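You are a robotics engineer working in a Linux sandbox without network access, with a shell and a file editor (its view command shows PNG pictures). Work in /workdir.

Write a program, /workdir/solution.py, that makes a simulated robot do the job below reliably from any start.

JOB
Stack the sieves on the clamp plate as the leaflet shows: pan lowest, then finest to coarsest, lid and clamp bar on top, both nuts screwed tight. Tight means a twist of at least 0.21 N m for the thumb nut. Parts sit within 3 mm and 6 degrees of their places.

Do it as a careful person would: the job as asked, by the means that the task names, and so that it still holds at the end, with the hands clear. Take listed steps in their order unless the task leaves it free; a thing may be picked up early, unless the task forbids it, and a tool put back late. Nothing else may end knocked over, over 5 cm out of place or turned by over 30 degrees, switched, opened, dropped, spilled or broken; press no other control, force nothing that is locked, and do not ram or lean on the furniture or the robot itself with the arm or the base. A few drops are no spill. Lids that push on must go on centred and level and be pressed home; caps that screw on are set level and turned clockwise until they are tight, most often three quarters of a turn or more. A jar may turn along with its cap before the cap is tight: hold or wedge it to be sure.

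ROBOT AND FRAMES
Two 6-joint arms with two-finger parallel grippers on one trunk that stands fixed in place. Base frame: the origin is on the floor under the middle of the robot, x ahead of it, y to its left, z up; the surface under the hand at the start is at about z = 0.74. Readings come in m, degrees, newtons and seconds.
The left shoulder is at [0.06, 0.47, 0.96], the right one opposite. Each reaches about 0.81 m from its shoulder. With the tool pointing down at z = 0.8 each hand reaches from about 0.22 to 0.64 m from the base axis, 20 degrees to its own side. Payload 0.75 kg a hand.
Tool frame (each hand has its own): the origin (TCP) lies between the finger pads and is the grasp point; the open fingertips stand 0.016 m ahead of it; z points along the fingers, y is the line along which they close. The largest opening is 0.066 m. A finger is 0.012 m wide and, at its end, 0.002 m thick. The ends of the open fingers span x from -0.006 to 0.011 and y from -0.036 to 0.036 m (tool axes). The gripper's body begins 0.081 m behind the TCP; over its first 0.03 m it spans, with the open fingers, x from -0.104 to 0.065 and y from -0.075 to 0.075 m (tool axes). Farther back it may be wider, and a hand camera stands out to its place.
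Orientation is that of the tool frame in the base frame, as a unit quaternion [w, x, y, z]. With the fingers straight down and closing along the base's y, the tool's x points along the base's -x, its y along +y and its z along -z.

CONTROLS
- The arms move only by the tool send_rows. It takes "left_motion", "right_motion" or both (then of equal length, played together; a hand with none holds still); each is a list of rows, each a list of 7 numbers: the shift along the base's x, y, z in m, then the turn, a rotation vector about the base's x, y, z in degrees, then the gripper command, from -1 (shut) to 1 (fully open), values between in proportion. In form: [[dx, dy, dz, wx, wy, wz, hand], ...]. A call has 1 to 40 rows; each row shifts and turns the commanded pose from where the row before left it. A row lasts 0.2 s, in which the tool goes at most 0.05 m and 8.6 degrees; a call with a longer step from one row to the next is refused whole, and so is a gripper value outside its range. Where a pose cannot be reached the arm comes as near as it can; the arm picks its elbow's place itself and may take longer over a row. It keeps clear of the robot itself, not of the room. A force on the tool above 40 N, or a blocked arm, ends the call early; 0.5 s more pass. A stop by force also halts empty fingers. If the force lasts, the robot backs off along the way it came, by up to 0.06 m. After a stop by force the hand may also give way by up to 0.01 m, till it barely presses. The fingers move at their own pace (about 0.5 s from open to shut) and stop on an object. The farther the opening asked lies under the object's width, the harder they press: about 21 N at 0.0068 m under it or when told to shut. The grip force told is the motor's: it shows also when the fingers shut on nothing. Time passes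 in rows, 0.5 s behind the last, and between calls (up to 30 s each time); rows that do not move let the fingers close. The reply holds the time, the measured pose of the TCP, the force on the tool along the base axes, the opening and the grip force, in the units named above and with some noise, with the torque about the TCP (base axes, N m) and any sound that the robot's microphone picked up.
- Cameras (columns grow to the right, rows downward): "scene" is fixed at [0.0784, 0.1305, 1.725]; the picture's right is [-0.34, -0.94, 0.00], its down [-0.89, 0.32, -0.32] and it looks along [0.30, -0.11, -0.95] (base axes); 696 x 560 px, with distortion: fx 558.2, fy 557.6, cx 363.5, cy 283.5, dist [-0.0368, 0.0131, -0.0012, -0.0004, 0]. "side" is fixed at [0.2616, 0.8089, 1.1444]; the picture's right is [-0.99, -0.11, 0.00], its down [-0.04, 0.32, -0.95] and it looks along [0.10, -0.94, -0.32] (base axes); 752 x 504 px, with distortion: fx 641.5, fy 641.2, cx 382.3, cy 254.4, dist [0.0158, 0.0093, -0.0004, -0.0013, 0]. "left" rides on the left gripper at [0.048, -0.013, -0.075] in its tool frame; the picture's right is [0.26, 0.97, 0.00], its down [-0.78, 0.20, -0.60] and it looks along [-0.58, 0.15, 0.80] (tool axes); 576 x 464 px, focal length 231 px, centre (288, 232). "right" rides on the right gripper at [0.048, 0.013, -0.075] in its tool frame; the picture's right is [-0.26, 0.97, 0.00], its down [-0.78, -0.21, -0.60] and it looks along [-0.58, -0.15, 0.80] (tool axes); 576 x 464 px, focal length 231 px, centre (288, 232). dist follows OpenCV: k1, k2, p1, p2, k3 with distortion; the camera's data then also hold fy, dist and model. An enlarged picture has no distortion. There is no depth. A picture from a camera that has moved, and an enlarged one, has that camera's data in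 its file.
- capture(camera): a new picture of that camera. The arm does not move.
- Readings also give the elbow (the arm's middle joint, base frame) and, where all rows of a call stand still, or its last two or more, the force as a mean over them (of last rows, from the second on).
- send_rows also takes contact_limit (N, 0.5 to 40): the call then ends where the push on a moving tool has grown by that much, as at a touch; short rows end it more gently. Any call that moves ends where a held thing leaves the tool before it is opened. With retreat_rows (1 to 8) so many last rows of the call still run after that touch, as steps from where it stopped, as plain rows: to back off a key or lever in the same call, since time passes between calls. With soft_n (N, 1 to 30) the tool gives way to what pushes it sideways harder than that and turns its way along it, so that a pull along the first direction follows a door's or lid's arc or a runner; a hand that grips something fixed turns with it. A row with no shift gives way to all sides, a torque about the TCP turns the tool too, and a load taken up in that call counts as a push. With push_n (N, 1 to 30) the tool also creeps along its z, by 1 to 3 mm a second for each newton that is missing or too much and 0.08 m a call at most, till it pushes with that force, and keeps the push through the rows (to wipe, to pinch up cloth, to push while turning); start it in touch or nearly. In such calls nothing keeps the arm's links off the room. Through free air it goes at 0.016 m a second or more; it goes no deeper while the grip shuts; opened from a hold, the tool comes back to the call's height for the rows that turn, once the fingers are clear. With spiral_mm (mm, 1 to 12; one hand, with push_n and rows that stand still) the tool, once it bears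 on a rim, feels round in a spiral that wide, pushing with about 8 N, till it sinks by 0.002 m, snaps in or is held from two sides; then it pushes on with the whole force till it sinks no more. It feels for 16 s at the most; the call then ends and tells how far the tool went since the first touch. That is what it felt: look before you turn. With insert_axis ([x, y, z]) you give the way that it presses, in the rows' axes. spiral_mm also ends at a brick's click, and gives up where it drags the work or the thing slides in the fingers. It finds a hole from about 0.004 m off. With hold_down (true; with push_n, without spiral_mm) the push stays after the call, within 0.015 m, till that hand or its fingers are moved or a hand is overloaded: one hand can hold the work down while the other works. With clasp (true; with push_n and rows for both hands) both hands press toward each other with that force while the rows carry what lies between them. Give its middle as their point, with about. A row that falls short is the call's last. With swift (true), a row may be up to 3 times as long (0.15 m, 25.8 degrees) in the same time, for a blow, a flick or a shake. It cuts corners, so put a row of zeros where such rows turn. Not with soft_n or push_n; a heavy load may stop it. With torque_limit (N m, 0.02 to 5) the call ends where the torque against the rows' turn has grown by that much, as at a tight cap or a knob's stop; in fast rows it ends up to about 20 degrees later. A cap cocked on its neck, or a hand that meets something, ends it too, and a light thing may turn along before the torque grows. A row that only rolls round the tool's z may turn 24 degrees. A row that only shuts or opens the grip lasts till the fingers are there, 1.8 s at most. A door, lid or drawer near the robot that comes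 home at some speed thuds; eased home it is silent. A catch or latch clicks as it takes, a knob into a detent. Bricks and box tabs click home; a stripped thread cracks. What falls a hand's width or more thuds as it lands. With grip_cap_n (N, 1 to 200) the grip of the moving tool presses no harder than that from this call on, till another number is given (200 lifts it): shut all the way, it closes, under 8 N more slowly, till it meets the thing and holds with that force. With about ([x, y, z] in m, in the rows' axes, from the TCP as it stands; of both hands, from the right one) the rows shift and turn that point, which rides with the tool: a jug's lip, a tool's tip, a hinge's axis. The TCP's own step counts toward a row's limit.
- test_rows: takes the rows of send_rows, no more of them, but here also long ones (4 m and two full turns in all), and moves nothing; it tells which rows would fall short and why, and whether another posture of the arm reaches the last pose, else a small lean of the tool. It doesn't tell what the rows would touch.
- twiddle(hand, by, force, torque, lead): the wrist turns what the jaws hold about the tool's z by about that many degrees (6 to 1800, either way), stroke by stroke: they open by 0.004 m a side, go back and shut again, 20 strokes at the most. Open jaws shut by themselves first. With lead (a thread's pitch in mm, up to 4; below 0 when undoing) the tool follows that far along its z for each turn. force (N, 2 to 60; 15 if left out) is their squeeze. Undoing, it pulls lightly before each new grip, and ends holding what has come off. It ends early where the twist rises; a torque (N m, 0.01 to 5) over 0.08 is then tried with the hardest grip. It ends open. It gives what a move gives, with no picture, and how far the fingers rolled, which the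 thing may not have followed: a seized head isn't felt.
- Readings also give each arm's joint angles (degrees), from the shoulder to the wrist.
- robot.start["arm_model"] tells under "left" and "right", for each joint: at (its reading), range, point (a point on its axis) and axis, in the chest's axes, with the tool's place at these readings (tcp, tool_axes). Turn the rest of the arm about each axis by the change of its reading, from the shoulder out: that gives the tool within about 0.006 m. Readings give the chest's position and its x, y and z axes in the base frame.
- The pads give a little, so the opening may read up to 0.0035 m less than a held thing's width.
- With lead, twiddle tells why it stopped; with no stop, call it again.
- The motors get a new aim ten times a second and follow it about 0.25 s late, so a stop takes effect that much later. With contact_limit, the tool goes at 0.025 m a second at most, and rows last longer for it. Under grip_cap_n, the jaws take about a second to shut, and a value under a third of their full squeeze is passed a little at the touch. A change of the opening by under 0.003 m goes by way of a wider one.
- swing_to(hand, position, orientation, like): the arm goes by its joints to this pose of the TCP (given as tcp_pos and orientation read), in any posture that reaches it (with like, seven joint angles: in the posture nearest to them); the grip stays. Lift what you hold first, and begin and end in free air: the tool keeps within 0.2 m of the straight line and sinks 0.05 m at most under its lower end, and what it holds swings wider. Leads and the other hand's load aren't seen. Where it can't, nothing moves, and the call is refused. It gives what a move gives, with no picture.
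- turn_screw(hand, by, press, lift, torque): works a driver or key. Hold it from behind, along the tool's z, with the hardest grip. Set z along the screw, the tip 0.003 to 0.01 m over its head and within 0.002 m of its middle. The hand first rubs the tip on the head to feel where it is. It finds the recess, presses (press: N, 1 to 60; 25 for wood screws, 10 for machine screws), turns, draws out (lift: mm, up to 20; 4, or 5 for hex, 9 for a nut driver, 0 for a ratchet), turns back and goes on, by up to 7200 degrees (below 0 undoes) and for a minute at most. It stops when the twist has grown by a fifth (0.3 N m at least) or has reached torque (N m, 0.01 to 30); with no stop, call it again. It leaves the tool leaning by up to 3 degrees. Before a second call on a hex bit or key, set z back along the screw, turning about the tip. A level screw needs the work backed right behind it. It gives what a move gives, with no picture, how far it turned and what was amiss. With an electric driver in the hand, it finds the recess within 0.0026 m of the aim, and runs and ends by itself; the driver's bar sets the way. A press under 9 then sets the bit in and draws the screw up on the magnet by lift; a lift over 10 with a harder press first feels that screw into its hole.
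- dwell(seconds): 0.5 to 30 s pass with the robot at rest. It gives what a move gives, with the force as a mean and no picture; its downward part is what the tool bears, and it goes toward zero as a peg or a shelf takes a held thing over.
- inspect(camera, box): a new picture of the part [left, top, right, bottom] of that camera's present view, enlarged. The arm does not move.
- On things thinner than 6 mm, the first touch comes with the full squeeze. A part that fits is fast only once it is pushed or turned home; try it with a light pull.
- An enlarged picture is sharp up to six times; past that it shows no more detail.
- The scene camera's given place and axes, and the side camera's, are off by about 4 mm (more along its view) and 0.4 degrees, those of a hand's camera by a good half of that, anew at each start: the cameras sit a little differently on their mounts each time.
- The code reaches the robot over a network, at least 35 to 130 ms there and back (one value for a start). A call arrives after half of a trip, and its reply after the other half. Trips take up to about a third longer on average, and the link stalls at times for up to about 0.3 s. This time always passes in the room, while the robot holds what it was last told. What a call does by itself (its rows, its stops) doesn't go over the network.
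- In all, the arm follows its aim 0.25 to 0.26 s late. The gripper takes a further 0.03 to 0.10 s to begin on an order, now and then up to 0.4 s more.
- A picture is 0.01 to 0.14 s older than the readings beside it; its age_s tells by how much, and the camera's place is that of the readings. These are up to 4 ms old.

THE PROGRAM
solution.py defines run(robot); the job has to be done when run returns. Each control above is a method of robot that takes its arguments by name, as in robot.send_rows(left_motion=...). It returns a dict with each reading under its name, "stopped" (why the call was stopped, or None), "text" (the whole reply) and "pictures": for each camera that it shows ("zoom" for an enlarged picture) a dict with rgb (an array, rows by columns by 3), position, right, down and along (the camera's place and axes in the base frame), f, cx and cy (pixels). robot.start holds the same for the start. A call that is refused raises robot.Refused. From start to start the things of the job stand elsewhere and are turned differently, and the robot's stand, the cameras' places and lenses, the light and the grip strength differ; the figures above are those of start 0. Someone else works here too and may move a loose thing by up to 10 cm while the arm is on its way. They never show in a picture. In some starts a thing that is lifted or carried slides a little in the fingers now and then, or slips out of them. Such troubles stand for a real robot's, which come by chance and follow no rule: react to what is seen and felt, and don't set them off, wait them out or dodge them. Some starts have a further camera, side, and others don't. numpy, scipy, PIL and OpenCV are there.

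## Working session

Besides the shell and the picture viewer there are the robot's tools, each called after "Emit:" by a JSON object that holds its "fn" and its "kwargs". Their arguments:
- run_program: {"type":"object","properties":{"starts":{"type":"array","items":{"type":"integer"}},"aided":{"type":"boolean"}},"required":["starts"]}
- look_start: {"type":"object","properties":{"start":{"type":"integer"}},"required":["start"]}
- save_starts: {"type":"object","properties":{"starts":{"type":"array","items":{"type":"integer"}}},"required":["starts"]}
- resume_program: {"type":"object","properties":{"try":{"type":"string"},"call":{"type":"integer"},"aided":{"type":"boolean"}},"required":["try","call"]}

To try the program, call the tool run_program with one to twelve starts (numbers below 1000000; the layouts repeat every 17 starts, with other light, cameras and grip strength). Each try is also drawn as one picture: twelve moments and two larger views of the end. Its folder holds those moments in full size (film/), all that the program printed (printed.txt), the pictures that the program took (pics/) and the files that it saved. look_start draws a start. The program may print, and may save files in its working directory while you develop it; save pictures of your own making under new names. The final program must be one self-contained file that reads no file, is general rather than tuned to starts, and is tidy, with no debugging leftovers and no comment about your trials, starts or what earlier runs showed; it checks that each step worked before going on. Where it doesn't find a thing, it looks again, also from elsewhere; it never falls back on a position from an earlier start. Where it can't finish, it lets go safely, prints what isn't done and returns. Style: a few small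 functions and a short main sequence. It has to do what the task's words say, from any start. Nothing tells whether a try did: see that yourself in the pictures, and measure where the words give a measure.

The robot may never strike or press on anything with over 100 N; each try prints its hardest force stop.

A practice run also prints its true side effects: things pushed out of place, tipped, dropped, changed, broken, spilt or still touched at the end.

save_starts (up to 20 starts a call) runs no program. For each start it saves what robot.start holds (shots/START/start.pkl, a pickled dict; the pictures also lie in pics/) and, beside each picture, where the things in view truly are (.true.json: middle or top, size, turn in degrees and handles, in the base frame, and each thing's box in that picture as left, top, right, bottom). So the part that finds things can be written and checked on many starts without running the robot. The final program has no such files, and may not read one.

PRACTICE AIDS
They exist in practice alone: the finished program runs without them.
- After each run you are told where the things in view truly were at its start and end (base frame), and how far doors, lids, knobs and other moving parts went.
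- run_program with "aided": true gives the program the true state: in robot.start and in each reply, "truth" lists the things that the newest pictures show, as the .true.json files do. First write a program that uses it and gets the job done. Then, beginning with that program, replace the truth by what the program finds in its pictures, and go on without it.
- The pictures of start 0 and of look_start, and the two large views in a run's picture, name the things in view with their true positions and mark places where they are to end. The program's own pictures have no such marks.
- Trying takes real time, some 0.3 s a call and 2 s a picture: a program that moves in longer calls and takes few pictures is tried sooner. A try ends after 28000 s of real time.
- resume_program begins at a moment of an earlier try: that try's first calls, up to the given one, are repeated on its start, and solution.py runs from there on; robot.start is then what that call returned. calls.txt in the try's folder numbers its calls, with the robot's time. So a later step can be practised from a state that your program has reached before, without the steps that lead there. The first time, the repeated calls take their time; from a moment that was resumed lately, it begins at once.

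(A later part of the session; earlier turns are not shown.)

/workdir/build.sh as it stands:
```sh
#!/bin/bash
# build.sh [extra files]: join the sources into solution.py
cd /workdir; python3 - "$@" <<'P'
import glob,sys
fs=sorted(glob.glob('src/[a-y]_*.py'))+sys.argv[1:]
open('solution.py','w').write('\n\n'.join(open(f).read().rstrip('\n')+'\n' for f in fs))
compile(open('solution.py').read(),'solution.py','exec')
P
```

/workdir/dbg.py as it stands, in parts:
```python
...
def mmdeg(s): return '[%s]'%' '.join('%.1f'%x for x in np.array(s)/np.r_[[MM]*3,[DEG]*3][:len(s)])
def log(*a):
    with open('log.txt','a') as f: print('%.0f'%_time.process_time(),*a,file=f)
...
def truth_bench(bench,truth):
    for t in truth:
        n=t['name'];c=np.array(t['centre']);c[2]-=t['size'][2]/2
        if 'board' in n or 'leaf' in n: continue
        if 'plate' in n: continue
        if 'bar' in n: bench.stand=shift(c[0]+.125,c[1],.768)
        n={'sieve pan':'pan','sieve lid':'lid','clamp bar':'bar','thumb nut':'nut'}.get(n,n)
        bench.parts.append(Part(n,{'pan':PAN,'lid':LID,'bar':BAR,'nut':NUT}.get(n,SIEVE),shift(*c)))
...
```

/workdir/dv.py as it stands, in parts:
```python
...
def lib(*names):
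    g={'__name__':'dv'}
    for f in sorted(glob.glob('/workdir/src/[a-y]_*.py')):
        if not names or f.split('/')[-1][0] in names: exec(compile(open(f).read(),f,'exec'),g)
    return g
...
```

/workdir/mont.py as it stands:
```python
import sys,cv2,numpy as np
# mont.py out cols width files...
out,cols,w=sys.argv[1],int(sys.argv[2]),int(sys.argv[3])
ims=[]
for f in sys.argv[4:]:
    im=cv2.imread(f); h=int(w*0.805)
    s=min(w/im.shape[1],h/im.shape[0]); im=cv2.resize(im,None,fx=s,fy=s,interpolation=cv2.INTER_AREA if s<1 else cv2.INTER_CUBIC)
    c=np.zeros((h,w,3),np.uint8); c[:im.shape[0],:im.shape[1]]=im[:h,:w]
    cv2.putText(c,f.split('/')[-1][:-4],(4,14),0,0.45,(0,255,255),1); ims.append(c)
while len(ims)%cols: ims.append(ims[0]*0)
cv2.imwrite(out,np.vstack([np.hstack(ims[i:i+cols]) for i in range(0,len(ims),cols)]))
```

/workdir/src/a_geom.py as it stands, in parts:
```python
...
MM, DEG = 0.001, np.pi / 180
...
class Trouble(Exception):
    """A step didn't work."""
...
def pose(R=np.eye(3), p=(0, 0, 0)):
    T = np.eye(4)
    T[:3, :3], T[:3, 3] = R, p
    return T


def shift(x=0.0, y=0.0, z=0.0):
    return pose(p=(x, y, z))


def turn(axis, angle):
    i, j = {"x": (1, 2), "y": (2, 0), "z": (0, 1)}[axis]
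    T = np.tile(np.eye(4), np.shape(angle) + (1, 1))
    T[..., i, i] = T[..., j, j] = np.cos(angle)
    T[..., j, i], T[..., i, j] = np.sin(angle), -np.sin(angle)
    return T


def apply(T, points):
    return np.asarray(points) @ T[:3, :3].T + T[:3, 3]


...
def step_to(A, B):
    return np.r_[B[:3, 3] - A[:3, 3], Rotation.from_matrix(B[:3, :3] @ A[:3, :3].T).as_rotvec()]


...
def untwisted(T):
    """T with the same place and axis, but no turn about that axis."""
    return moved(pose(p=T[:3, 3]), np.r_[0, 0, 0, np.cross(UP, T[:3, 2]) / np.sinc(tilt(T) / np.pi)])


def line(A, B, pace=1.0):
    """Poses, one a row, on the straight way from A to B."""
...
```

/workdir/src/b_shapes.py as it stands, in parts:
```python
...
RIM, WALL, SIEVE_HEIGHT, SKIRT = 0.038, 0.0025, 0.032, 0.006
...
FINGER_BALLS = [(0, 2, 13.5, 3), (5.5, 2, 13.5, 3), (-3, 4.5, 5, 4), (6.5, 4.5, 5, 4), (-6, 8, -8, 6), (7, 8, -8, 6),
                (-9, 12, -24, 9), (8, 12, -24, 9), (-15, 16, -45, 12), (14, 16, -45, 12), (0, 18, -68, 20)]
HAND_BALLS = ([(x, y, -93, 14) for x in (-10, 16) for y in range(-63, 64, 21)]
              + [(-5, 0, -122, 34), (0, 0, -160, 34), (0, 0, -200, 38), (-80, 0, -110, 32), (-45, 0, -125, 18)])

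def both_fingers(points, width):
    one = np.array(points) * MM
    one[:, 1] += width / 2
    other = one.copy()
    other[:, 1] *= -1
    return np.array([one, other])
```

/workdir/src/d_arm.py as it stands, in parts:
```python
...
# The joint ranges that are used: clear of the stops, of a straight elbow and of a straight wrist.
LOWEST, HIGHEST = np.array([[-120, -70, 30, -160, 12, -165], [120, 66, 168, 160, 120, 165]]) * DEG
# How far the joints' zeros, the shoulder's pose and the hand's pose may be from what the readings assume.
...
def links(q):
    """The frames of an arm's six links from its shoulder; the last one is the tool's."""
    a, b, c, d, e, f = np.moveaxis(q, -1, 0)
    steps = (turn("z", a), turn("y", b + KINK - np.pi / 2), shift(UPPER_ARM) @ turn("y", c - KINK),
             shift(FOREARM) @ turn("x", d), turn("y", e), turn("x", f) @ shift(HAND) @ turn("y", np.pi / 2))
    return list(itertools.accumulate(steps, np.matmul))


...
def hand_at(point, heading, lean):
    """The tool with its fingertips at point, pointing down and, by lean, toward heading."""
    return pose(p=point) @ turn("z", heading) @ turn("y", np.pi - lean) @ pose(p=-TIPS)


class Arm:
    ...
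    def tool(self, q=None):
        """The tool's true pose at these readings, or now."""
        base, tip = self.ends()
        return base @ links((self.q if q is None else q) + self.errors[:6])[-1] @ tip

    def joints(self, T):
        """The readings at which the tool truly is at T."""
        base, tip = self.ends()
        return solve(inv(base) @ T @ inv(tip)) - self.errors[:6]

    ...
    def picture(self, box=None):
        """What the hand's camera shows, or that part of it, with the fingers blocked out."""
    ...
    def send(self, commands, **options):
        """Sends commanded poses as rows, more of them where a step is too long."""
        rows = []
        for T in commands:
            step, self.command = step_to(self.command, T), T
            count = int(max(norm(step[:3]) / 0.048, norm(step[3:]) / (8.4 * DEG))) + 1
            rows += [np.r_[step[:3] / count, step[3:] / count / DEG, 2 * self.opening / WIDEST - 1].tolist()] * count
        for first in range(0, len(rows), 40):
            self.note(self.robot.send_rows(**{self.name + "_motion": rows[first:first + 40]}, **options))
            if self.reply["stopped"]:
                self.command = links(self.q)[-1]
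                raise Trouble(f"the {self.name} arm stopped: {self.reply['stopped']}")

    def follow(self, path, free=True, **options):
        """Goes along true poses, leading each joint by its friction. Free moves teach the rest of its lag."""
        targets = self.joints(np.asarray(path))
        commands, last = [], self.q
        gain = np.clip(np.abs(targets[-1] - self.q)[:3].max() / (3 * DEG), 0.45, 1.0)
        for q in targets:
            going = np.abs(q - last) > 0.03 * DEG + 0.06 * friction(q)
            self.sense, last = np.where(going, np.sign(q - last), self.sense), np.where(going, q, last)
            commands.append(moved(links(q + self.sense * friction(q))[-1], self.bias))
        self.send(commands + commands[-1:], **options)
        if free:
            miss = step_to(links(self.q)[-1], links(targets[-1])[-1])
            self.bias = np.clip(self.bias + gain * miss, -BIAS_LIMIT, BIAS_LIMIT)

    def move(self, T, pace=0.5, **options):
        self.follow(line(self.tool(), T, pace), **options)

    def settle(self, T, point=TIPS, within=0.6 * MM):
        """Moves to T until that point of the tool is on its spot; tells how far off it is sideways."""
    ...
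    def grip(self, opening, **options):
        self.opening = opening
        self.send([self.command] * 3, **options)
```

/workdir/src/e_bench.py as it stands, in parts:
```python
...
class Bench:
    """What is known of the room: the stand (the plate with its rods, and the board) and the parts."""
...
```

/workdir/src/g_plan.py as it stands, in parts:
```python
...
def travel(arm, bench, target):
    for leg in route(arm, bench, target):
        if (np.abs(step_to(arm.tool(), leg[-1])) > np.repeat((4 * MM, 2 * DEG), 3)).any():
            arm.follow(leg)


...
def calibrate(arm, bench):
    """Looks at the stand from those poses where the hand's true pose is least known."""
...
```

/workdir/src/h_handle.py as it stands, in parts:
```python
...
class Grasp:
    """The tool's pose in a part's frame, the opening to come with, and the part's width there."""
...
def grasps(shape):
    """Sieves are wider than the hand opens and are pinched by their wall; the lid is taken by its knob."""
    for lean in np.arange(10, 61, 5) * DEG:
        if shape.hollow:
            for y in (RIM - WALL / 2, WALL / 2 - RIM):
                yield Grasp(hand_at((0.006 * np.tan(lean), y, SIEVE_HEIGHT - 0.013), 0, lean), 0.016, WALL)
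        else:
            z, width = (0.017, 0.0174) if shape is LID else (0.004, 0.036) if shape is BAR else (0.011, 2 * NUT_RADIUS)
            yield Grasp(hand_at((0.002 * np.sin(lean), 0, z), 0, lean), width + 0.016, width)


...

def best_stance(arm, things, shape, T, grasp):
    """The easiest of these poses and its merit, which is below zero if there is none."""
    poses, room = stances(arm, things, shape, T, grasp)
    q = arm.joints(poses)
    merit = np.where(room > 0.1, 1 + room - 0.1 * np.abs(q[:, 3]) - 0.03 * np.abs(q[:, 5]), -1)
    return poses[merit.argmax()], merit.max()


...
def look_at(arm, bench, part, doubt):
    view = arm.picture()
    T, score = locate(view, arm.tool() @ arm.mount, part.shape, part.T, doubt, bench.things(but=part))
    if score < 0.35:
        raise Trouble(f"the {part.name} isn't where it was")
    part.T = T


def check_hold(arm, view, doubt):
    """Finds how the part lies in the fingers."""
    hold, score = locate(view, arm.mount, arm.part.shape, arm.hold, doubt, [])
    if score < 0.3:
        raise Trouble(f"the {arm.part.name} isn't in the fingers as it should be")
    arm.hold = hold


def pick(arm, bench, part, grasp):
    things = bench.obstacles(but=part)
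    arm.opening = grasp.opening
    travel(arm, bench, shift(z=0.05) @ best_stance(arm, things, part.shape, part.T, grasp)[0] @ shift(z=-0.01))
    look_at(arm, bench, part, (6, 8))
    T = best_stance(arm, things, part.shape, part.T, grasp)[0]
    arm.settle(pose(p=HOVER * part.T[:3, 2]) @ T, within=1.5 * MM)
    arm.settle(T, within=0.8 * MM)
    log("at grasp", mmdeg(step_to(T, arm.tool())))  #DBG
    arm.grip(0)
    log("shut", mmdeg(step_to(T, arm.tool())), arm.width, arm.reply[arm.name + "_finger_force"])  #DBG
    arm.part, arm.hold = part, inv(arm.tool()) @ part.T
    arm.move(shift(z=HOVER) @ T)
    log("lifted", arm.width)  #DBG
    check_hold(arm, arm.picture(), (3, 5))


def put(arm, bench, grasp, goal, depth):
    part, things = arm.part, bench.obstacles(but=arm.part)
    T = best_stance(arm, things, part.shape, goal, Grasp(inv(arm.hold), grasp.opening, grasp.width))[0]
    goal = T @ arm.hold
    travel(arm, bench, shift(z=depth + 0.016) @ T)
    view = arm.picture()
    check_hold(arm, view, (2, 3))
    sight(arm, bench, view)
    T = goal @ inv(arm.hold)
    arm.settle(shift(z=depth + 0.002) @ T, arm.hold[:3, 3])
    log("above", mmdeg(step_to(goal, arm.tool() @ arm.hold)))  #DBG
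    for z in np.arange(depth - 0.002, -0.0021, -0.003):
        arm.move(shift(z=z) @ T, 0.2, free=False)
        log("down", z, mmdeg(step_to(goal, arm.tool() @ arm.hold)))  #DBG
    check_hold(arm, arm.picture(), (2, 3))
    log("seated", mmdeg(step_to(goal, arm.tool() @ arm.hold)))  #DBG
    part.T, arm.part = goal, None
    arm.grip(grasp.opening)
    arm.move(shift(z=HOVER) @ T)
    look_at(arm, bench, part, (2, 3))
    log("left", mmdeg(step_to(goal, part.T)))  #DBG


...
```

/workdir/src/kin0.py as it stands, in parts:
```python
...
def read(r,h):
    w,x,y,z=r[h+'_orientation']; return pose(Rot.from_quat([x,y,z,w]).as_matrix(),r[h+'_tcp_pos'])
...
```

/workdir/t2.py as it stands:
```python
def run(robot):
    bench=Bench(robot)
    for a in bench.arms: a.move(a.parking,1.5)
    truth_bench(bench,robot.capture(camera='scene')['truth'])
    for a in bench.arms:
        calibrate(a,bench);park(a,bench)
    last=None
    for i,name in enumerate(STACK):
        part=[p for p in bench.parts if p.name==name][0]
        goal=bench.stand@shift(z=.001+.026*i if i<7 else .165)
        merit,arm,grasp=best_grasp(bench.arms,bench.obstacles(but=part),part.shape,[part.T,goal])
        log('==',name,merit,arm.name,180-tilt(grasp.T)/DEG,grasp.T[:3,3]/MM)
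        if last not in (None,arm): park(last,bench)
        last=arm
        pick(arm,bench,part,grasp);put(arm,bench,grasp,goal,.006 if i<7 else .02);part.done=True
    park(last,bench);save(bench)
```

Emit:
{"fn": "resume_program", "kwargs": {"try": "011_start0", "call": 51}}

```text
start 0: the program ran to its end; ended at 136 s after 0 calls; force stops 0; side effects: none; picture: runs/012_start0/film.png
truly, at the start (base frame, m): sieve pan middle [0.299, 0.137, 0.764], turned 143.0 degrees; finest sieve middle [0.464, -0.305, 0.766], turned 178.0 degrees; fine sieve middle [0.372, -0.185, 0.766], turned -90.0 degrees; medium sieve middle [0.389, 0.273, 0.765], turned -144.0 degrees; coarse sieve middle [0.558, -0.238, 0.766], turned -85.0 degrees; coarsest sieve middle [0.489, 0.137, 0.766], turned -165.0 degrees; sieve lid middle [0.525, 0.257, 0.764], turned -17.0 degrees; clamp bar middle [0.362, -0.045, 0.763], turned -90.0 degrees; thumb nut middle [0.28, -0.287, 0.748], turned -66.0 degrees; thumb nut middle [0.269, -0.231, 0.748], turned 54.0 degrees; sieve clamp plate middle [0.487, -0.045, 0.851], turned -90.0 degrees; sieve kit board middle [0.457, -0.045, 0.749], turned -90.0 degrees
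truly, at the end (base frame, m): sieve pan middle [0.299, 0.137, 0.764], turned 143.0 degrees; finest sieve middle [0.464, -0.305, 0.766], turned 178.0 degrees; fine sieve middle [0.372, -0.185, 0.766], turned -90.0 degrees; medium sieve middle [0.389, 0.273, 0.765], turned -144.0 degrees; coarse sieve middle [0.558, -0.238, 0.766], turned -85.0 degrees; coarsest sieve middle [0.489, 0.137, 0.766], turned -165.0 degrees; sieve lid middle [0.525, 0.257, 0.764], turned -17.0 degrees; clamp bar middle [0.362, -0.045, 0.763], turned -90.0 degrees; thumb nut middle [0.28, -0.287, 0.748], turned -66.0 degrees; thumb nut middle [0.269, -0.231, 0.748], turned 54.0 degrees; sieve kit board middle [0.457, -0.045, 0.749], turned -90.0 degrees; sieve clamp plate middle [0.487, -0.045, 0.851], turned -90.0 degrees; sieve leaflet middle [0.735, 0.001, 0.873], turned -95.0 degrees
time_s: 135.8
left_tcp_pos: [0.3132, 0.1653, 0.8019]
left_orientation: [-0.095, 0.857, -0.444, -0.244]
left_contact_force: [9.8, -11.6, -5.2]
left_moment: [0.31, 0.16, -0.07]
left_width: 0.0156
left_finger_force: 0.0
left_joint angles: [49.9, 42.7, 0.0, 80.9, 0.7, 86.8, 175.0]
left_elbow: [0.2171, 0.2813, 1.1393]
right_tcp_pos: [0.2608, -0.5319, 1.0466]
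right_orientation: [-0.005, -0.004, 0.999, -0.031]
right_contact_force: [1.1, -0.5, -1.1]
right_moment: [0.03, -0.07, 0.03]
right_width: 0.0661
right_finger_force: 0.0
right_joint angles: [-13.7, -28.6, 0.0, 119.7, -3.6, 88.6, -14.1]
right_elbow: [-0.0276, -0.4466, 1.2524]
left joints allow a turn about the tool's z of: [350.0, 0.0]
chest position: [-0.0001, 0.0, 0.96]
chest axes: [[1.0, 0.0, 0.0], [0.0, 1.0, 0.0], [0.0, 0.0, 1.0]]
```

```bash
cd /workdir && python3 - <<'E'
s=open('src/d_arm.py').read()
s=s.replace("[[-120, -70, 30, -160, 12, -165], [120, 66, 168, 160, 120, 165]]","[[-120, -70, 30, -130, 12, -150], [120, 66, 168, 130, 120, 150]]")
s=s.replace('''            if self.reply["stopped"]:
                self.command = links(self.q)[-1]
                raise Trouble(f"the {self.name} arm stopped: {self.reply['stopped']}")
''','''            if self.reply["stopped"]:
                self.halt(self.reply["stopped"])

    def halt(self, why):
        """After a stop or a row that fell short, the robot goes on from where the tool is."""
        log("HALT", self.reply["text"])  #DBG
        self.command, self.bias, self.sense = links(self.q)[-1], np.zeros(6), np.zeros(6)
        raise Trouble(why)
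''')
s=s.replace('''        if free:
            miss = step_to(links(self.q)[-1], links(targets[-1])[-1])
''','''        miss = step_to(links(self.q)[-1], links(targets[-1])[-1])
        if norm(miss[:3]) > 0.025 or norm(miss[3:]) > 8 * DEG:
            self.halt(f"the {self.name} arm fell short")
        if free:
''')
open('src/d_arm.py','w').write(s)
s=open('src/h_handle.py').read()
s=s.replace('''    travel(arm, bench, shift(z=0.05) @ best_stance(arm, things, part.shape, part.T, grasp)[0] @ shift(z=-0.01))
    look_at(arm, bench, part, (6, 8))
    T = best_stance(arm, things, part.shape, part.T, grasp)[0]
''','''    T = best_stance(arm, things, part.shape, part.T, grasp)[0]
    travel(arm, bench, shift(z=0.05) @ T @ shift(z=-0.01))
    look_at(arm, bench, part, (6, 8))
    T = best_stance(arm, things, part.shape, part.T, grasp, like=T)[0]
''')
s=s.replace("def best_stance(arm, things, shape, T, grasp):","def best_stance(arm, things, shape, T, grasp, like=None):")
s=s.replace('''    merit = np.where(room > 0.1, 1 + room - 0.1 * np.abs(q[:, 3]) - 0.03 * np.abs(q[:, 5]), -1)
''','''    strain = np.abs(q) @ (0, 0, 0, 0.1, 0, 0.08) if like is None else 0.9 * np.tanh(norm(q - arm.joints(like), axis=1))
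    merit = np.where(room > 0.1, 1 + room - strain, -1)
''')
open('src/h_handle.py','w').write(s)
E
./build.sh dbg.py t2.py
```

```text
(no output)
```

Emit:
{"fn": "run_program", "kwargs": {"starts": [0], "aided": true}}

```text
start 0: the program crashed; ended at 130 s after 60 calls; force stops 0; side effects: sieve pan is still touched; sieve base is still touched; picture: runs/013_start0/film.png
truly, at the start (base frame, m): sieve pan middle [0.299, 0.137, 0.764], turned 143.0 degrees; finest sieve middle [0.464, -0.305, 0.766], turned 178.0 degrees; fine sieve middle [0.372, -0.185, 0.766], turned -90.0 degrees; medium sieve middle [0.389, 0.273, 0.765], turned -144.0 degrees; coarse sieve middle [0.558, -0.238, 0.766], turned -85.0 degrees; coarsest sieve middle [0.489, 0.137, 0.766], turned -165.0 degrees; sieve lid middle [0.525, 0.257, 0.764], turned -17.0 degrees; clamp bar middle [0.362, -0.045, 0.763], turned -90.0 degrees; thumb nut middle [0.28, -0.287, 0.748], turned -66.0 degrees; thumb nut middle [0.269, -0.231, 0.748], turned 54.0 degrees; sieve clamp plate middle [0.487, -0.045, 0.851], turned -90.0 degrees; sieve kit board middle [0.457, -0.045, 0.749], turned -90.0 degrees
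truly, at the end (base frame, m): sieve pan middle [0.466, -0.026, 0.81], turned 150.0 degrees; finest sieve middle [0.464, -0.305, 0.766], turned 178.0 degrees; fine sieve middle [0.372, -0.185, 0.766], turned -90.0 degrees; medium sieve middle [0.389, 0.273, 0.765], turned -144.0 degrees; coarse sieve middle [0.558, -0.238, 0.766], turned -85.0 degrees; coarsest sieve middle [0.489, 0.137, 0.766], turned -165.0 degrees; sieve lid middle [0.525, 0.257, 0.764], turned -17.0 degrees; clamp bar middle [0.362, -0.045, 0.763], turned -90.0 degrees; thumb nut middle [0.28, -0.287, 0.748], turned -66.0 degrees; thumb nut middle [0.269, -0.231, 0.748], turned 54.0 degrees; sieve clamp plate middle [0.501, -0.045, 0.856], turned -90.0 degrees; sieve kit board middle [0.457, -0.045, 0.749], turned -90.0 degrees; sieve leaflet middle [0.735, 0.001, 0.873], turned -95.0 degrees
Traceback (most recent call last):
  File "solution.py", line 852, in run
    pick(arm,bench,part,grasp);put(arm,bench,grasp,goal,.006 if i<7 else .02);part.done=True
                               ~~~^^^^^^^^^^^^^^^^^^^^^^^^^^^^^^^^^^^^^^^^^^^
  File "solution.py", line 782, in put
    travel(arm, bench, shift(z=depth + 0.016) @ T)
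    ~~~~~~^^^^^^^^^^^^^^^^^^^^^^^^^^^^^^^^^^^^^^^^
  File "solution.py", line 629, in travel
    arm.follow(leg)
    ~~~~~~~~~~^^^^^
  File "solution.py", line 538, in follow
    self.halt(f"the {self.name} arm fell short")
    ~~~~~~~~~^^^^^^^^^^^^^^^^^^^^^^^^^^^^^^^^^^^
  File "solution.py", line 524, in halt
    raise Trouble(why)
<run_path>.Trouble: the right arm fell short
```

```bash
cd /workdir && grep -E "==|left" runs/013_start0/log.txt; sed -n '/== bar/,$p' runs/013_start0/log.txt; tail -2 runs/013_start0/calls.txt | cut -c1-300
```

```text
15 == pan 1.9800819865784043 right 45.0 [-2.84 36.75 31.37]
left_tcp_pos: [0.2627, 0.5331, 1.0412]
left_orientation: [0.037, -0.012, 0.999, -0.005]
left_contact_force: [0.8, 0.4, -0.3]
left_moment: [-0.01, -0.02, -0.07]
left_width: 0.0658
left_finger_force: 0.0
left_joint angles: [-19.0, -30.5, 0.0, 122.1, 1.8, 84.6, -17.8]
left_elbow: [-0.0339, 0.4383, 1.2493]
59 128.1 s send_rows
60 129.8 s send_rows
```

```bash
cd /workdir && sed -n '/== pan/,$p' runs/013_start0/log.txt | grep -v left_; cd runs/013_start0;  python3 ../../mont.py ../../v/m.png 2 600 d015.jpg d016.jpg
```

```text
15 == pan 1.9800819865784043 right 45.0 [-2.84 36.75 31.37]
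15 d015 locate 0.67 [2.9 0.3 -0.2 0.7 -13.0 -0.0]
15 at grasp [0.6 -0.0 -0.6 -0.3 -0.2 -0.1]
15 shut [0.1 0.4 -0.1 -0.3 -0.2 -0.1] 0.0034 21.3
15 lifted 0.0024
16 d016 locate 0.73 [-4.3 -0.0 1.6 1.5 -9.1 -1.5]
16 HALT time_s: 129.8
right_tcp_pos: [0.4306, -0.0449, 0.8136]
right_orientation: [-0.121, 0.836, -0.473, -0.249]
right_contact_force: [-17.8, -7.5, 5.2]
right_moment: [-0.39, -0.6, -0.02]
right_width: 0.0028
right_finger_force: 21.2
right_joint angles: [38.1, 51.3, 0.0, 61.8, 34.7, 68.6, -96.5]
right_elbow: [0.2703, -0.3057, 1.1011]
right joints allow a turn about the tool's z of: [270.0, -80.0]
the right wrist leant on something, up to 6 N
chest position: [-0.0003, 0.0, 0.96]
chest axes: [[1.0, 0.0, 0.0002], [0.0, 1.0, 0.0], [-0.0002, 0.0, 1.0]]
```

View /workdir/runs/013_start0/film.png

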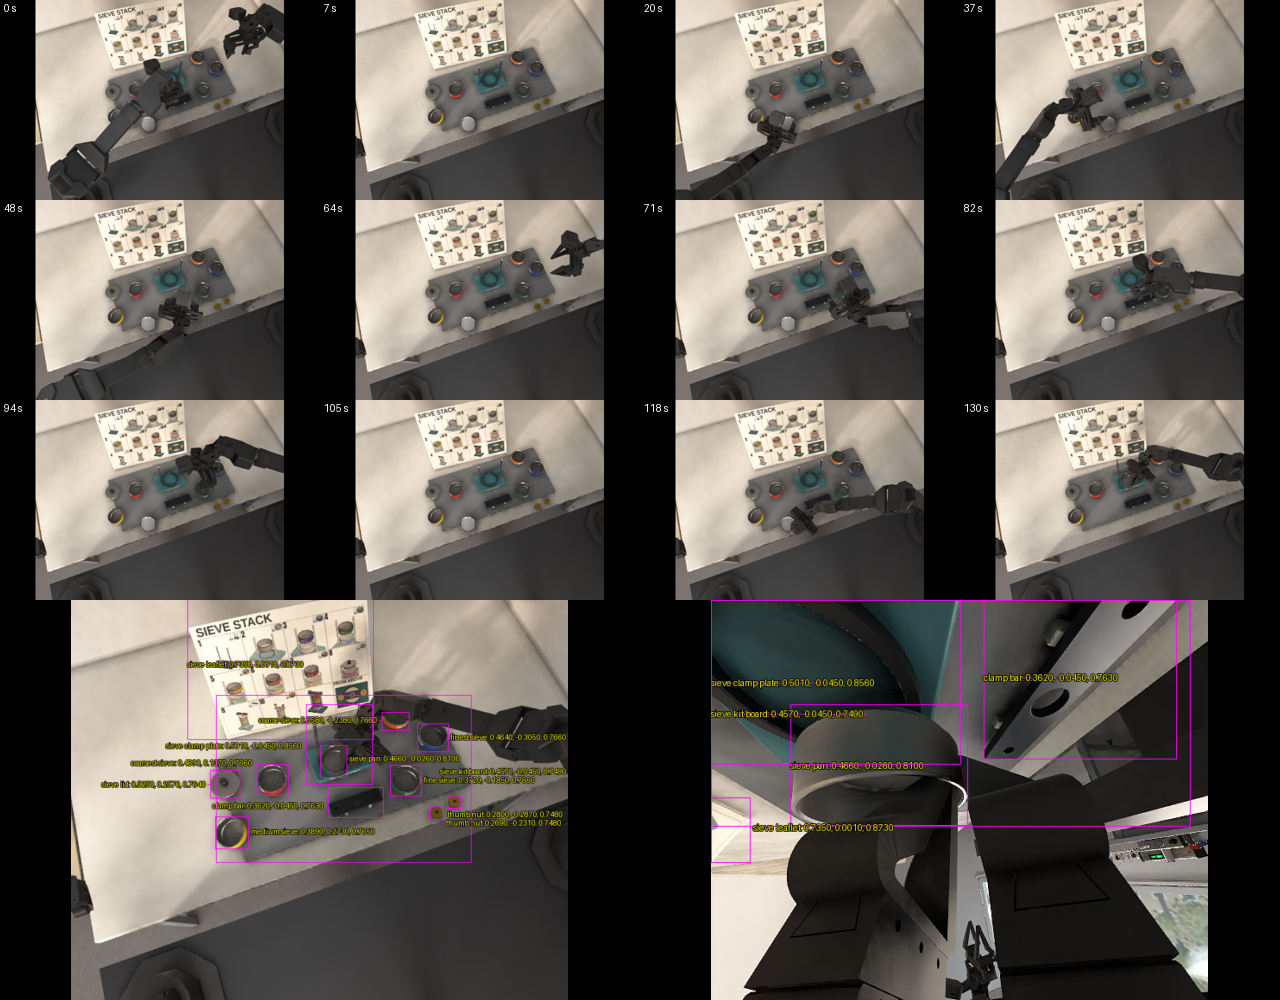

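```bash
cd /workdir && cat > a11.py <<'E'
from dv import *
g=lib();globals().update(g)
T=pose(Rotation.from_quat(np.roll([-0.121, 0.836, -0.473, -0.249],-1)).as_matrix(),[0.4306, -0.0449, 0.8136])
print(T)
S=shift(.537,-.045,.75)@turn('y',7.5*DEG)@shift(-.05,0,.018)
rod=apply(inv(T)@S,[(0,-.054,z) for z in np.arange(0,.186,.01)])
camera = np.array([55, 15, -85, 14])
balls = np.vstack([*both_fingers(FINGER_BALLS, .003), np.vstack([HAND_BALLS, camera]) * MM])
for p in rod:
    d=norm(balls[:,:3]-p,axis=1)-balls[:,3]-.004;print((p/MM).round(),round(d.min()/MM),balls[d.argmin()]/MM)
E
python3 a11.py; python3 - <<'E'
import cv2
a=cv2.imread('/workdir/runs/013_start0/film/11_130s.png');print(a.shape)
b=cv2.imread('/workdir/runs/013_start0/film/00_0s.png');c=cv2.imread('/workdir/runs/013_start0/film/05_64s.png')
f=lambda x:cv2.resize((255*(x/255)**.55).astype('uint8'),(520,520),interpolation=cv2.INTER_CUBIC)
cv2.imwrite('/workdir/v/m.png',cv2.hconcat([f(a[110:290,320:500]),f(b[0:180,510:690]),f(c[50:230,515:695])]))
E
```

```text
[[ 0.4281 -0.8517 -0.3021  0.4306]
 [-0.7311 -0.5229  0.4382 -0.0449]
 [-0.5312  0.0333 -0.8466  0.8136]
 [ 0.      0.      0.      1.    ]]
[ 86. -23.  -8.] 65 [ 14.  -17.5 -45.   12. ]
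[ 81. -24. -17.] 57 [ 14.  -17.5 -45.   12. ]
[ 76. -25. -26.] 50 [ 14.  -17.5 -45.   12. ]
[ 72. -26. -35.] 43 [ 14.  -17.5 -45.   12. ]
[ 67. -27. -44.] 38 [ 14.  -17.5 -45.   12. ]
[ 62. -27. -52.] 34 [ 14.  -17.5 -45.   12. ]
[ 57. -28. -61.] 31 [ 55.  15. -85.  14.]
[ 53. -29. -70.] 26 [ 16. -21. -93.  14.]
[ 48. -30. -79.] 18 [ 16. -21. -93.  14.]
[ 43. -30. -87.] 11 [ 16. -21. -93.  14.]
[ 39. -31. -96.] 7 [ 16. -21. -93.  14.]
[  34.  -32. -105.] 6 [ 16. -42. -93.  14.]
[  29.  -33. -114.] 8 [ 16. -42. -93.  14.]
[  25.  -34. -123.] 7 [  -5.    0. -122.   34.]
[  20.  -34. -131.] 5 [  -5.    0. -122.   34.]
[  15.  -35. -140.] 5 [   0.    0. -160.   34.]
[  10.  -36. -149.] 1 [   0.    0. -160.   34.]
[   6.  -37. -158.] -1 [   0.    0. -160.   34.]
[   1.  -37. -167.] 0 [   0.    0. -160.   34.]
(400, 640, 3)
```

View /workdir/v/m.png

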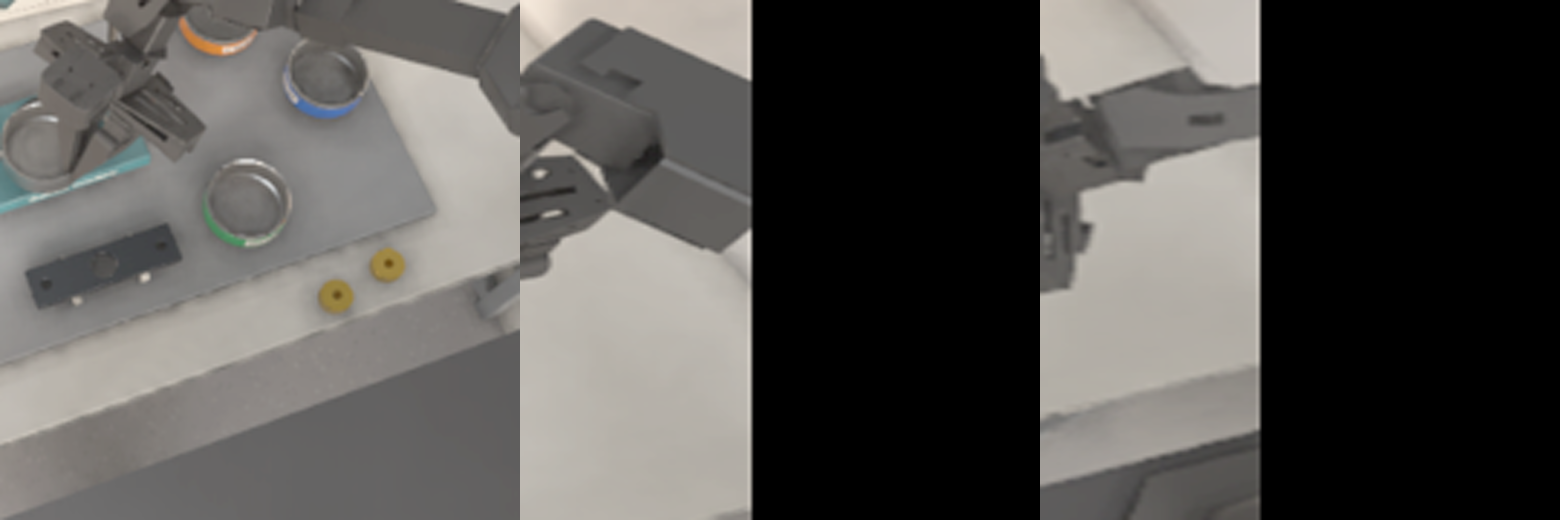

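```bash
cd /workdir && cat > t3.py <<'E'
def run(robot):
    bench=Bench(robot)
    for a in bench.arms: a.move(a.parking,1.5)
    truth_bench(bench,robot.capture(camera='scene')['truth'])
    arm=bench.arms[1];calibrate(arm,bench)
    part=[p for p in bench.parts if p.name=='coarse sieve'][0];home=part.T
    rng=np.random.default_rng(0)
    for lean,depth,off in itertools.product((35,52),(6,9,13),(0,4,8,12)):
        G=hand_at((off*MM,RIM-WALL/2,SIEVE_HEIGHT-depth*MM),0,lean*DEG);hd=turn('z',rng.uniform(-15,5)*DEG)
        arm.opening=.016
        travel(arm,bench,shift(z=.035)@home@hd@G);look_at(arm,bench,part,(4,2))
        T=untwisted(part.T)@hd@G;arm.settle(T,within=.8*MM);arm.grip(0);w0=arm.width
        h0=inv(arm.tool())@part.T;arm.part,arm.hold=part,h0
        arm.follow(np.r_[line(T,shift(z=.04)@T),line(shift(z=.04)@T,shift(y=-.1,z=.04)@T),line(shift(y=-.1,z=.04)@T,shift(z=.04)@T)])
        check_hold(arm,arm.picture(),(3,6))
        log('R',lean,depth,off,'w %.1f %.1f'%(w0/MM,arm.width/MM),mmdeg(step_to(G@h0,G@arm.hold)))
        U=shift(z=.002)@home@inv(untwisted(arm.tool()@arm.hold))@arm.tool();arm.move(U);arm.grip(.016);arm.part=None;part.T=home;arm.move(shift(z=.03)@U)
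E
./build.sh dbg.py t3.py
```

```text
(no output)
```

Emit:
{"fn": "run_program", "kwargs": {"starts": [0], "aided": true}}

```text
start 0: the program ran to its end; ended at 456 s after 313 calls; force stops 0; side effects: none; picture: runs/014_start0/film.png
truly, at the start (base frame, m): sieve pan middle [0.299, 0.137, 0.764], turned 143.0 degrees; finest sieve middle [0.464, -0.305, 0.766], turned 178.0 degrees; fine sieve middle [0.372, -0.185, 0.766], turned -90.0 degrees; medium sieve middle [0.389, 0.273, 0.765], turned -144.0 degrees; coarse sieve middle [0.558, -0.238, 0.766], turned -85.0 degrees; coarsest sieve middle [0.489, 0.137, 0.766], turned -165.0 degrees; sieve lid middle [0.525, 0.257, 0.764], turned -17.0 degrees; clamp bar middle [0.362, -0.045, 0.763], turned -90.0 degrees; thumb nut middle [0.28, -0.287, 0.748], turned -66.0 degrees; thumb nut middle [0.269, -0.231, 0.748], turned 54.0 degrees; sieve clamp plate middle [0.487, -0.045, 0.851], turned -90.0 degrees; sieve kit board middle [0.457, -0.045, 0.749], turned -90.0 degrees
truly, at the end (base frame, m): sieve pan middle [0.298, 0.137, 0.763], turned 143.0 degrees; finest sieve middle [0.464, -0.305, 0.766], turned 178.0 degrees; fine sieve middle [0.372, -0.185, 0.766], turned -90.0 degrees; medium sieve middle [0.389, 0.273, 0.765], turned -144.0 degrees; coarse sieve middle [0.558, -0.239, 0.766], turned -95.0 degrees; coarsest sieve middle [0.489, 0.137, 0.766], turned -165.0 degrees; sieve lid middle [0.525, 0.257, 0.764], turned -17.0 degrees; clamp bar middle [0.362, -0.045, 0.763], turned -90.0 degrees; thumb nut middle [0.28, -0.287, 0.748], turned -66.0 degrees; thumb nut middle [0.269, -0.231, 0.748], turned 54.0 degrees; sieve clamp plate middle [0.487, -0.045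, 0.851], turned -90.0 degrees; sieve kit board middle [0.457, -0.045, 0.749], turned -90.0 degrees; sieve leaflet middle [0.735, 0.001, 0.873], turned -95.0 degrees
```

```bash
cd /workdir && grep " R " runs/014_start0/log.txt
```

```text
8 R 35 6 0 w 2.6 2.6 [-2.4 -0.3 0.7 -0.4 -0.2 0.0]
10 R 35 6 4 w 1.5 1.5 [1.5 -0.0 0.3 -0.3 -1.0 0.0]
11 R 35 6 8 w 2.4 2.4 [6.9 -0.6 0.0 -0.4 -0.1 0.0]
12 R 35 6 12 w 2.3 2.2 [10.4 0.5 -0.5 0.7 -0.4 -0.0]
13 R 35 9 0 w 2.2 2.1 [-3.5 -0.9 -0.7 -0.7 -0.4 0.0]
15 R 35 9 4 w 1.7 1.7 [1.1 -0.6 0.8 -1.1 -1.4 -0.0]
16 R 35 9 8 w 2.8 2.8 [4.2 -1.0 1.0 -0.6 -1.2 -0.0]
17 R 35 9 12 w 2.1 2.1 [11.4 -1.0 2.9 -3.1 -2.4 0.0]
18 R 35 13 0 w 2.4 2.4 [-1.3 -2.2 2.6 -5.9 -3.5 0.0]
19 R 35 13 4 w 3.0 3.0 [1.1 -0.7 0.1 -1.5 -1.5 0.0]
20 R 35 13 8 w 2.9 2.9 [4.3 0.1 1.8 -2.6 -1.0 0.0]
21 R 35 13 12 w 2.2 2.1 [9.6 -2.5 2.6 -5.0 -2.9 -0.0]
23 R 52 6 0 w 4.0 3.6 [-3.1 -0.3 1.4 -1.5 -5.6 -0.0]
24 R 52 6 4 w 3.0 3.1 [-1.1 0.2 2.6 -1.6 -4.2 -0.0]
25 R 52 6 8 w 3.7 3.7 [0.9 1.0 2.0 -1.1 -1.7 -0.0]
26 R 52 6 12 w 3.0 3.0 [7.1 1.1 2.2 -1.3 -1.9 0.0]
27 R 52 9 0 w 4.1 3.5 [-2.1 0.5 3.8 -1.0 -11.8 0.0]
28 R 52 9 4 w 4.0 3.7 [-0.6 -0.5 2.0 -1.9 -5.1 -0.1]
29 R 52 9 8 w 4.7 4.0 [1.0 1.4 2.0 -0.9 -3.5 -0.0]
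30 R 52 9 12 w 4.3 4.3 [5.0 2.7 2.6 -0.7 -3.2 0.0]
31 R 52 13 0 w 4.9 3.3 [2.0 -0.1 -2.0 2.2 -11.3 -0.1]
33 R 52 13 4 w 4.5 4.3 [-3.6 0.3 5.4 -4.9 -7.2 0.0]
34 R 52 13 8 w 6.1 3.9 [4.1 0.4 1.9 -1.2 -12.0 -0.0]
35 R 52 13 12 w 5.4 4.6 [5.1 2.8 2.4 -2.8 -7.4 0.1]
```

```bash
cd /workdir && python3 - <<'E'
s=open('src/h_handle.py').read()
s=s.replace("hand_at((0.006 * np.tan(lean), y, SIEVE_HEIGHT - 0.013), 0, lean)","hand_at((0.005 * np.tan(lean), y, SIEVE_HEIGHT - 0.0105 * np.cos(lean)), 0, lean)")
s=s.replace('''    T = best_stance(arm, things, part.shape, goal, Grasp(inv(arm.hold), grasp.opening, grasp.width))[0]
''','''    T, merit = best_stance(arm, things, part.shape, goal, Grasp(inv(arm.hold), grasp.opening, grasp.width))
    log("put merit", merit)  #DBG
    if merit < 0:
        raise Trouble(f"the {part.name} can't be set down as it lies in the fingers")
''')
open('src/h_handle.py','w').write(s)
s=open('src/b_shapes.py').read()
s=s.replace('''HAND_BALLS = ([(x, y, -93, 14) for x in (-10, 16) for y in range(-63, 64, 21)]
              + [(-5, 0, -122, 34), (0, 0, -160, 34), (0, 0, -200, 38), (-80, 0, -110, 32), (-45, 0, -125, 18)])''',
'''HAND_BALLS = ([(x, y, -94, 18) for x in (-10, 16) for y in range(-63, 64, 21)]
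              + [(0, 0, z, 38) for z in (-122, -148, -174, -200)] + [(-80, 0, -110, 36), (-45, 0, -125, 22)])''')
open('src/b_shapes.py','w').write(s)
E
./build.sh dbg.py t2.py
```

```text
(no output)
```

Emit:
{"fn": "run_program", "kwargs": {"starts": [0], "aided": true}}

```text
start 0: the program crashed; ended at 432 s after 269 calls; force stops 1, the hardest at 40 N; side effects: sieve bar is still touched; picture: runs/015_start0/film.png
truly, at the start (base frame, m): sieve pan middle [0.299, 0.137, 0.764], turned 143.0 degrees; finest sieve middle [0.464, -0.305, 0.766], turned 178.0 degrees; fine sieve middle [0.372, -0.185, 0.766], turned -90.0 degrees; medium sieve middle [0.389, 0.273, 0.765], turned -144.0 degrees; coarse sieve middle [0.558, -0.238, 0.766], turned -85.0 degrees; coarsest sieve middle [0.489, 0.137, 0.766], turned -165.0 degrees; sieve lid middle [0.525, 0.257, 0.764], turned -17.0 degrees; clamp bar middle [0.362, -0.045, 0.763], turned -90.0 degrees; thumb nut middle [0.28, -0.287, 0.748], turned -66.0 degrees; thumb nut middle [0.269, -0.231, 0.748], turned 54.0 degrees; sieve clamp plate middle [0.487, -0.045, 0.851], turned -90.0 degrees; sieve kit board middle [0.457, -0.045, 0.749], turned -90.0 degrees
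truly, at the end (base frame, m): sieve pan middle [0.487, -0.044, 0.785], turned 54.0 degrees; finest sieve middle [0.487, -0.044, 0.811], turned 18.0 degrees; fine sieve middle [0.486, -0.044, 0.837], turned 105.0 degrees; medium sieve middle [0.487, -0.045, 0.863], turned 94.0 degrees; coarse sieve middle [0.486, -0.044, 0.889], turned -67.0 degrees; coarsest sieve middle [0.486, -0.044, 0.915], turned 155.0 degrees; sieve lid middle [0.486, -0.044, 0.939], turned -77.0 degrees; clamp bar middle [0.365, -0.041, 0.763], turned -90.0 degrees; thumb nut middle [0.28, -0.287, 0.748], turned -66.0 degrees; thumb nut middle [0.269, -0.231, 0.748], turned 54.0 degrees; sieve kit board middle [0.457, -0.045, 0.749], turned -90.0 degrees; sieve clamp plate middle [0.487, -0.045, 0.851], turned -90.0 degrees; sieve leaflet middle [0.735, 0.001, 0.873], turned -95.0 degrees
Traceback (most recent call last):
  File "solution.py", line 855, in run
    pick(arm,bench,part,grasp);put(arm,bench,grasp,goal,.006 if i<7 else .02);part.done=True
    ~~~~^^^^^^^^^^^^^^^^^^^^^^
  File "solution.py", line 768, in pick
    arm.settle(T, within=0.8 * MM)
    ~~~~~~~~~~^^^^^^^^^^^^^^^^^^^^
  File "solution.py", line 548, in settle
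    self.move(T)
    ~~~~~~~~~^^^
  File "solution.py", line 543, in move
    self.follow(line(self.tool(), T, pace), **options)
    ~~~~~~~~~~~^^^^^^^^^^^^^^^^^^^^^^^^^^^^^^^^^^^^^^^
  File "solution.py", line 535, in follow
    self.send(commands + commands[-1:], **options)
    ~~~~~~~~~^^^^^^^^^^^^^^^^^^^^^^^^^^^^^^^^^^^^^
  File "solution.py", line 518, in send
    self.halt(self.reply["stopped"])
    ~~~~~~~~~^^^^^^^^^^^^^^^^^^^^^^^
  File "solution.py", line 524, in halt
    raise Trouble(why)
<run_path>.Trouble: stopped in row 3 (right hand): the force on the tool passed its limit at 40 N (the readings are from after the stop); the commanded pose is now the measured one
```

```bash
cd /workdir && grep -E "==|left|put merit" runs/015_start0/log.txt; sed -n '/== bar/,$p' runs/015_start0/log.txt; tail -2 runs/015_start0/calls.txt | cut -c1-300
```

```text
14 == pan 1.9826787797380563 right 45.0 [-3.84 36.75 36.95]
16 put merit 1.6867464280328903
17 left [0.4 -0.2 -0.4 0.3 -1.1 0.0]
17 == finest sieve 1.969599828646902 right 45.0 [ -3.84 -36.75  36.95]
18 put merit 1.7634577931939157
21 left [-0.4 0.9 0.2 0.1 0.2 0.0]
21 == fine sieve 2.0154809297252214 right 35.00000000000003 [ -3.05 -36.75  37.12]
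22 put merit 1.8029034390311929
24 left [-1.5 0.3 0.0 -0.5 0.1 0.0]
24 == medium sieve 1.9992864325846569 left 35.00000000000003 [ -3.05 -36.75  37.12]
25 put merit 1.9166121344401474
27 left [-0.2 0.4 0.2 0.1 0.3 -0.0]
27 == coarse sieve 2.2807452685856027 right 15.0 [-0.13 36.75 36.99]
28 put merit 1.9891154360894954
30 left [-1.2 0.5 0.1 0.0 0.8 0.0]
30 == coarsest sieve 2.113183184322466 left 30.0 [ -2.45 -36.75  37.15]
31 put merit 1.997362791297174
33 left [-1.1 0.3 -0.5 -0.6 0.1 0.0]
33 == lid 2.063884877291237 left 30.0 [-4.33  0.   31.24]
34 put merit 1.993981665666111
35 left [-1.1 -0.3 -1.6 -0.5 -1.2 -0.0]
35 == bar 1.465090850936237 right 25.0 [-3.23  0.   18.65]
left_tcp_pos: [0.2646, 0.5336, 1.0399]
left_orientation: [0.027, -0.013, 1.0, -0.009]
left_contact_force: [-2.1, -0.8, -1.1]
left_moment: [0.01, -0.18, 0.0]
left_width: 0.033
left_finger_force: 0.0
left_joint angles: [-19.1, -29.2, 0.0, 121.4, 2.0, 85.2, -17.8]
left_elbow: [-0.0317, 0.44, 1.2521]
35 == bar 1.465090850936237 right 25.0 [-3.23  0.   18.65]
36 d057 locate 0.88 [0.5 0.2 -0.5 -0.2 1.5 -0.2]
36 HALT time_s: 432.1
left_tcp_pos: [0.2646, 0.5336, 1.0399]
left_orientation: [0.027, -0.013, 1.0, -0.009]
left_contact_force: [-2.1, -0.8, -1.1]
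left_moment: [0.01, -0.18, 0.0]
left_width: 0.033
left_finger_force: 0.0
left_joint angles: [-19.1, -29.2, 0.0, 121.4, 2.0, 85.2, -17.8]
left_elbow: [-0.0317, 0.44, 1.2521]
right_tcp_pos: [0.3667, -0.0367, 0.7862]
right_orientation: [0.233, -0.033, 0.972, -0.013]
right_contact_force: [2.0, 2.1, -0.3]
right_moment: [-0.11, 0.06, -0.04]
right_width: 0.0556
right_finger_force: 1.9
right_joint angles: [63.6, 42.0, 0.0, 84.6, -34.4, 46.6, 82.2]
right_elbow: [0.1725, -0.248, 1.1432]
right joints allow a turn about the tool's z of: [90.0, -250.0]
chest position: [-0.0002, 0.0, 0.96]
chest axes: [[1.0, 0.0, 0.0001], [0.0, 1.0, 0.0], [-0.0001, 0.0, 1.0]]
stops so far: 1, the hardest at 40 N
stopped in row 3 (right hand): the force on the tool passed its limit at 40 N (the readings are from after the stop); the commanded pose is now the measured one
268 430.9 s send_rows
269 432.1 s send_rows
```

View /workdir/runs/015_start0/d057.jpg

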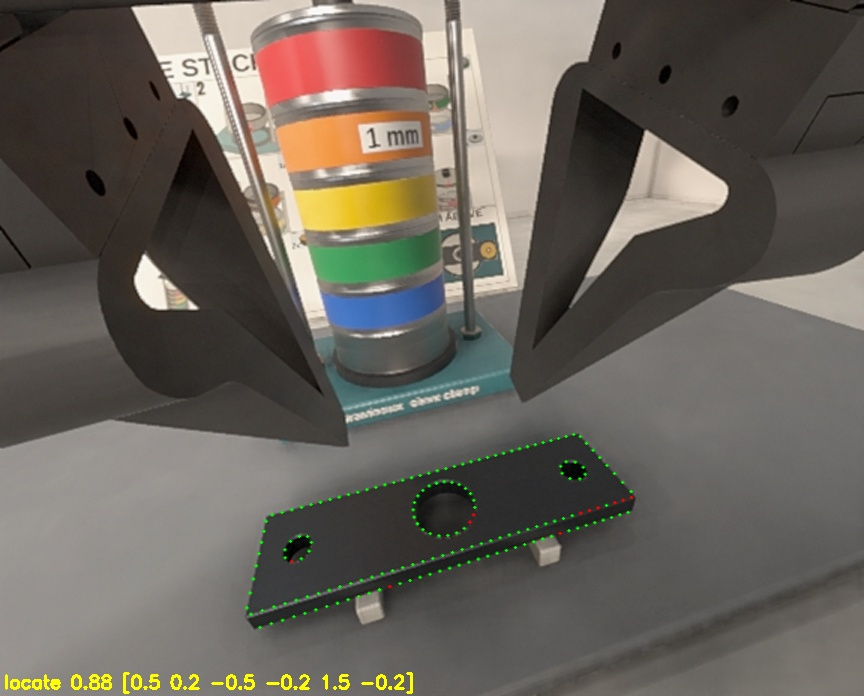

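```bash
cd /workdir && tail -14 runs/015_start0/calls.txt | tr '\n' ';'; cat > t3.py <<'E'
def run(robot):
    print([robot.start['right_'+k] for k in ('tcp_pos','contact_force','width')])
    robot.capture(camera='right'); robot.inspect(camera='side',box=[330,265,440,345])
E
./build.sh dbg.py t3.py
```

```text
256 407.8 s send_rows;257 409.2 s send_rows;258 409.2 s capture;259 415.8 s send_rows;260 416.7 s send_rows;261 423.0 s send_rows;262 423.9 s send_rows;263 424.0 s capture;264 426.1 s send_rows;265 427.4 s send_rows;266 428.6 s send_rows;267 429.7 s send_rows;268 430.9 s send_rows;269 432.1 s send_rows;
```

Emit:
{"fn": "resume_program", "kwargs": {"try": "015_start0", "call": 268}}

```text
start 0: the program ran to its end; ended at 431 s after 2 calls; force stops 0; side effects: sieve bar is still touched; picture: runs/016_start0/film.png
truly, at the start (base frame, m): sieve pan middle [0.299, 0.137, 0.764], turned 143.0 degrees; finest sieve middle [0.464, -0.305, 0.766], turned 178.0 degrees; fine sieve middle [0.372, -0.185, 0.766], turned -90.0 degrees; medium sieve middle [0.389, 0.273, 0.765], turned -144.0 degrees; coarse sieve middle [0.558, -0.238, 0.766], turned -85.0 degrees; coarsest sieve middle [0.489, 0.137, 0.766], turned -165.0 degrees; sieve lid middle [0.525, 0.257, 0.764], turned -17.0 degrees; clamp bar middle [0.362, -0.045, 0.763], turned -90.0 degrees; thumb nut middle [0.28, -0.287, 0.748], turned -66.0 degrees; thumb nut middle [0.269, -0.231, 0.748], turned 54.0 degrees; sieve clamp plate middle [0.487, -0.045, 0.851], turned -90.0 degrees; sieve kit board middle [0.457, -0.045, 0.749], turned -90.0 degrees
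truly, at the end (base frame, m): sieve pan middle [0.487, -0.044, 0.785], turned 54.0 degrees; finest sieve middle [0.487, -0.044, 0.811], turned 18.0 degrees; fine sieve middle [0.486, -0.044, 0.837], turned 105.0 degrees; medium sieve middle [0.487, -0.045, 0.863], turned 94.0 degrees; coarse sieve middle [0.486, -0.044, 0.889], turned -67.0 degrees; coarsest sieve middle [0.486, -0.044, 0.915], turned 155.0 degrees; sieve lid middle [0.486, -0.044, 0.939], turned -77.0 degrees; clamp bar middle [0.365, -0.042, 0.763], turned -89.0 degrees; thumb nut middle [0.28, -0.287, 0.748], turned -66.0 degrees; thumb nut middle [0.269, -0.231, 0.748], turned 54.0 degrees; sieve kit board middle [0.457, -0.045, 0.749], turned -90.0 degrees; sieve clamp plate middle [0.487, -0.045, 0.851], turned -90.0 degrees; sieve leaflet middle [0.735, 0.001, 0.873], turned -95.0 degrees
[[0.3671, -0.0385, 0.7861], [-7.6, -12.4, 32.5], 0.0531]
```

```bash
cd /workdir && ls runs/016_start0/pics; python3 mont.py v/m.png 2 750 $(ls runs/016_start0/pics/*.png | tail -2)
```

```text
309_right.json
309_right.png
310_zoom.json
310_zoom.png
```

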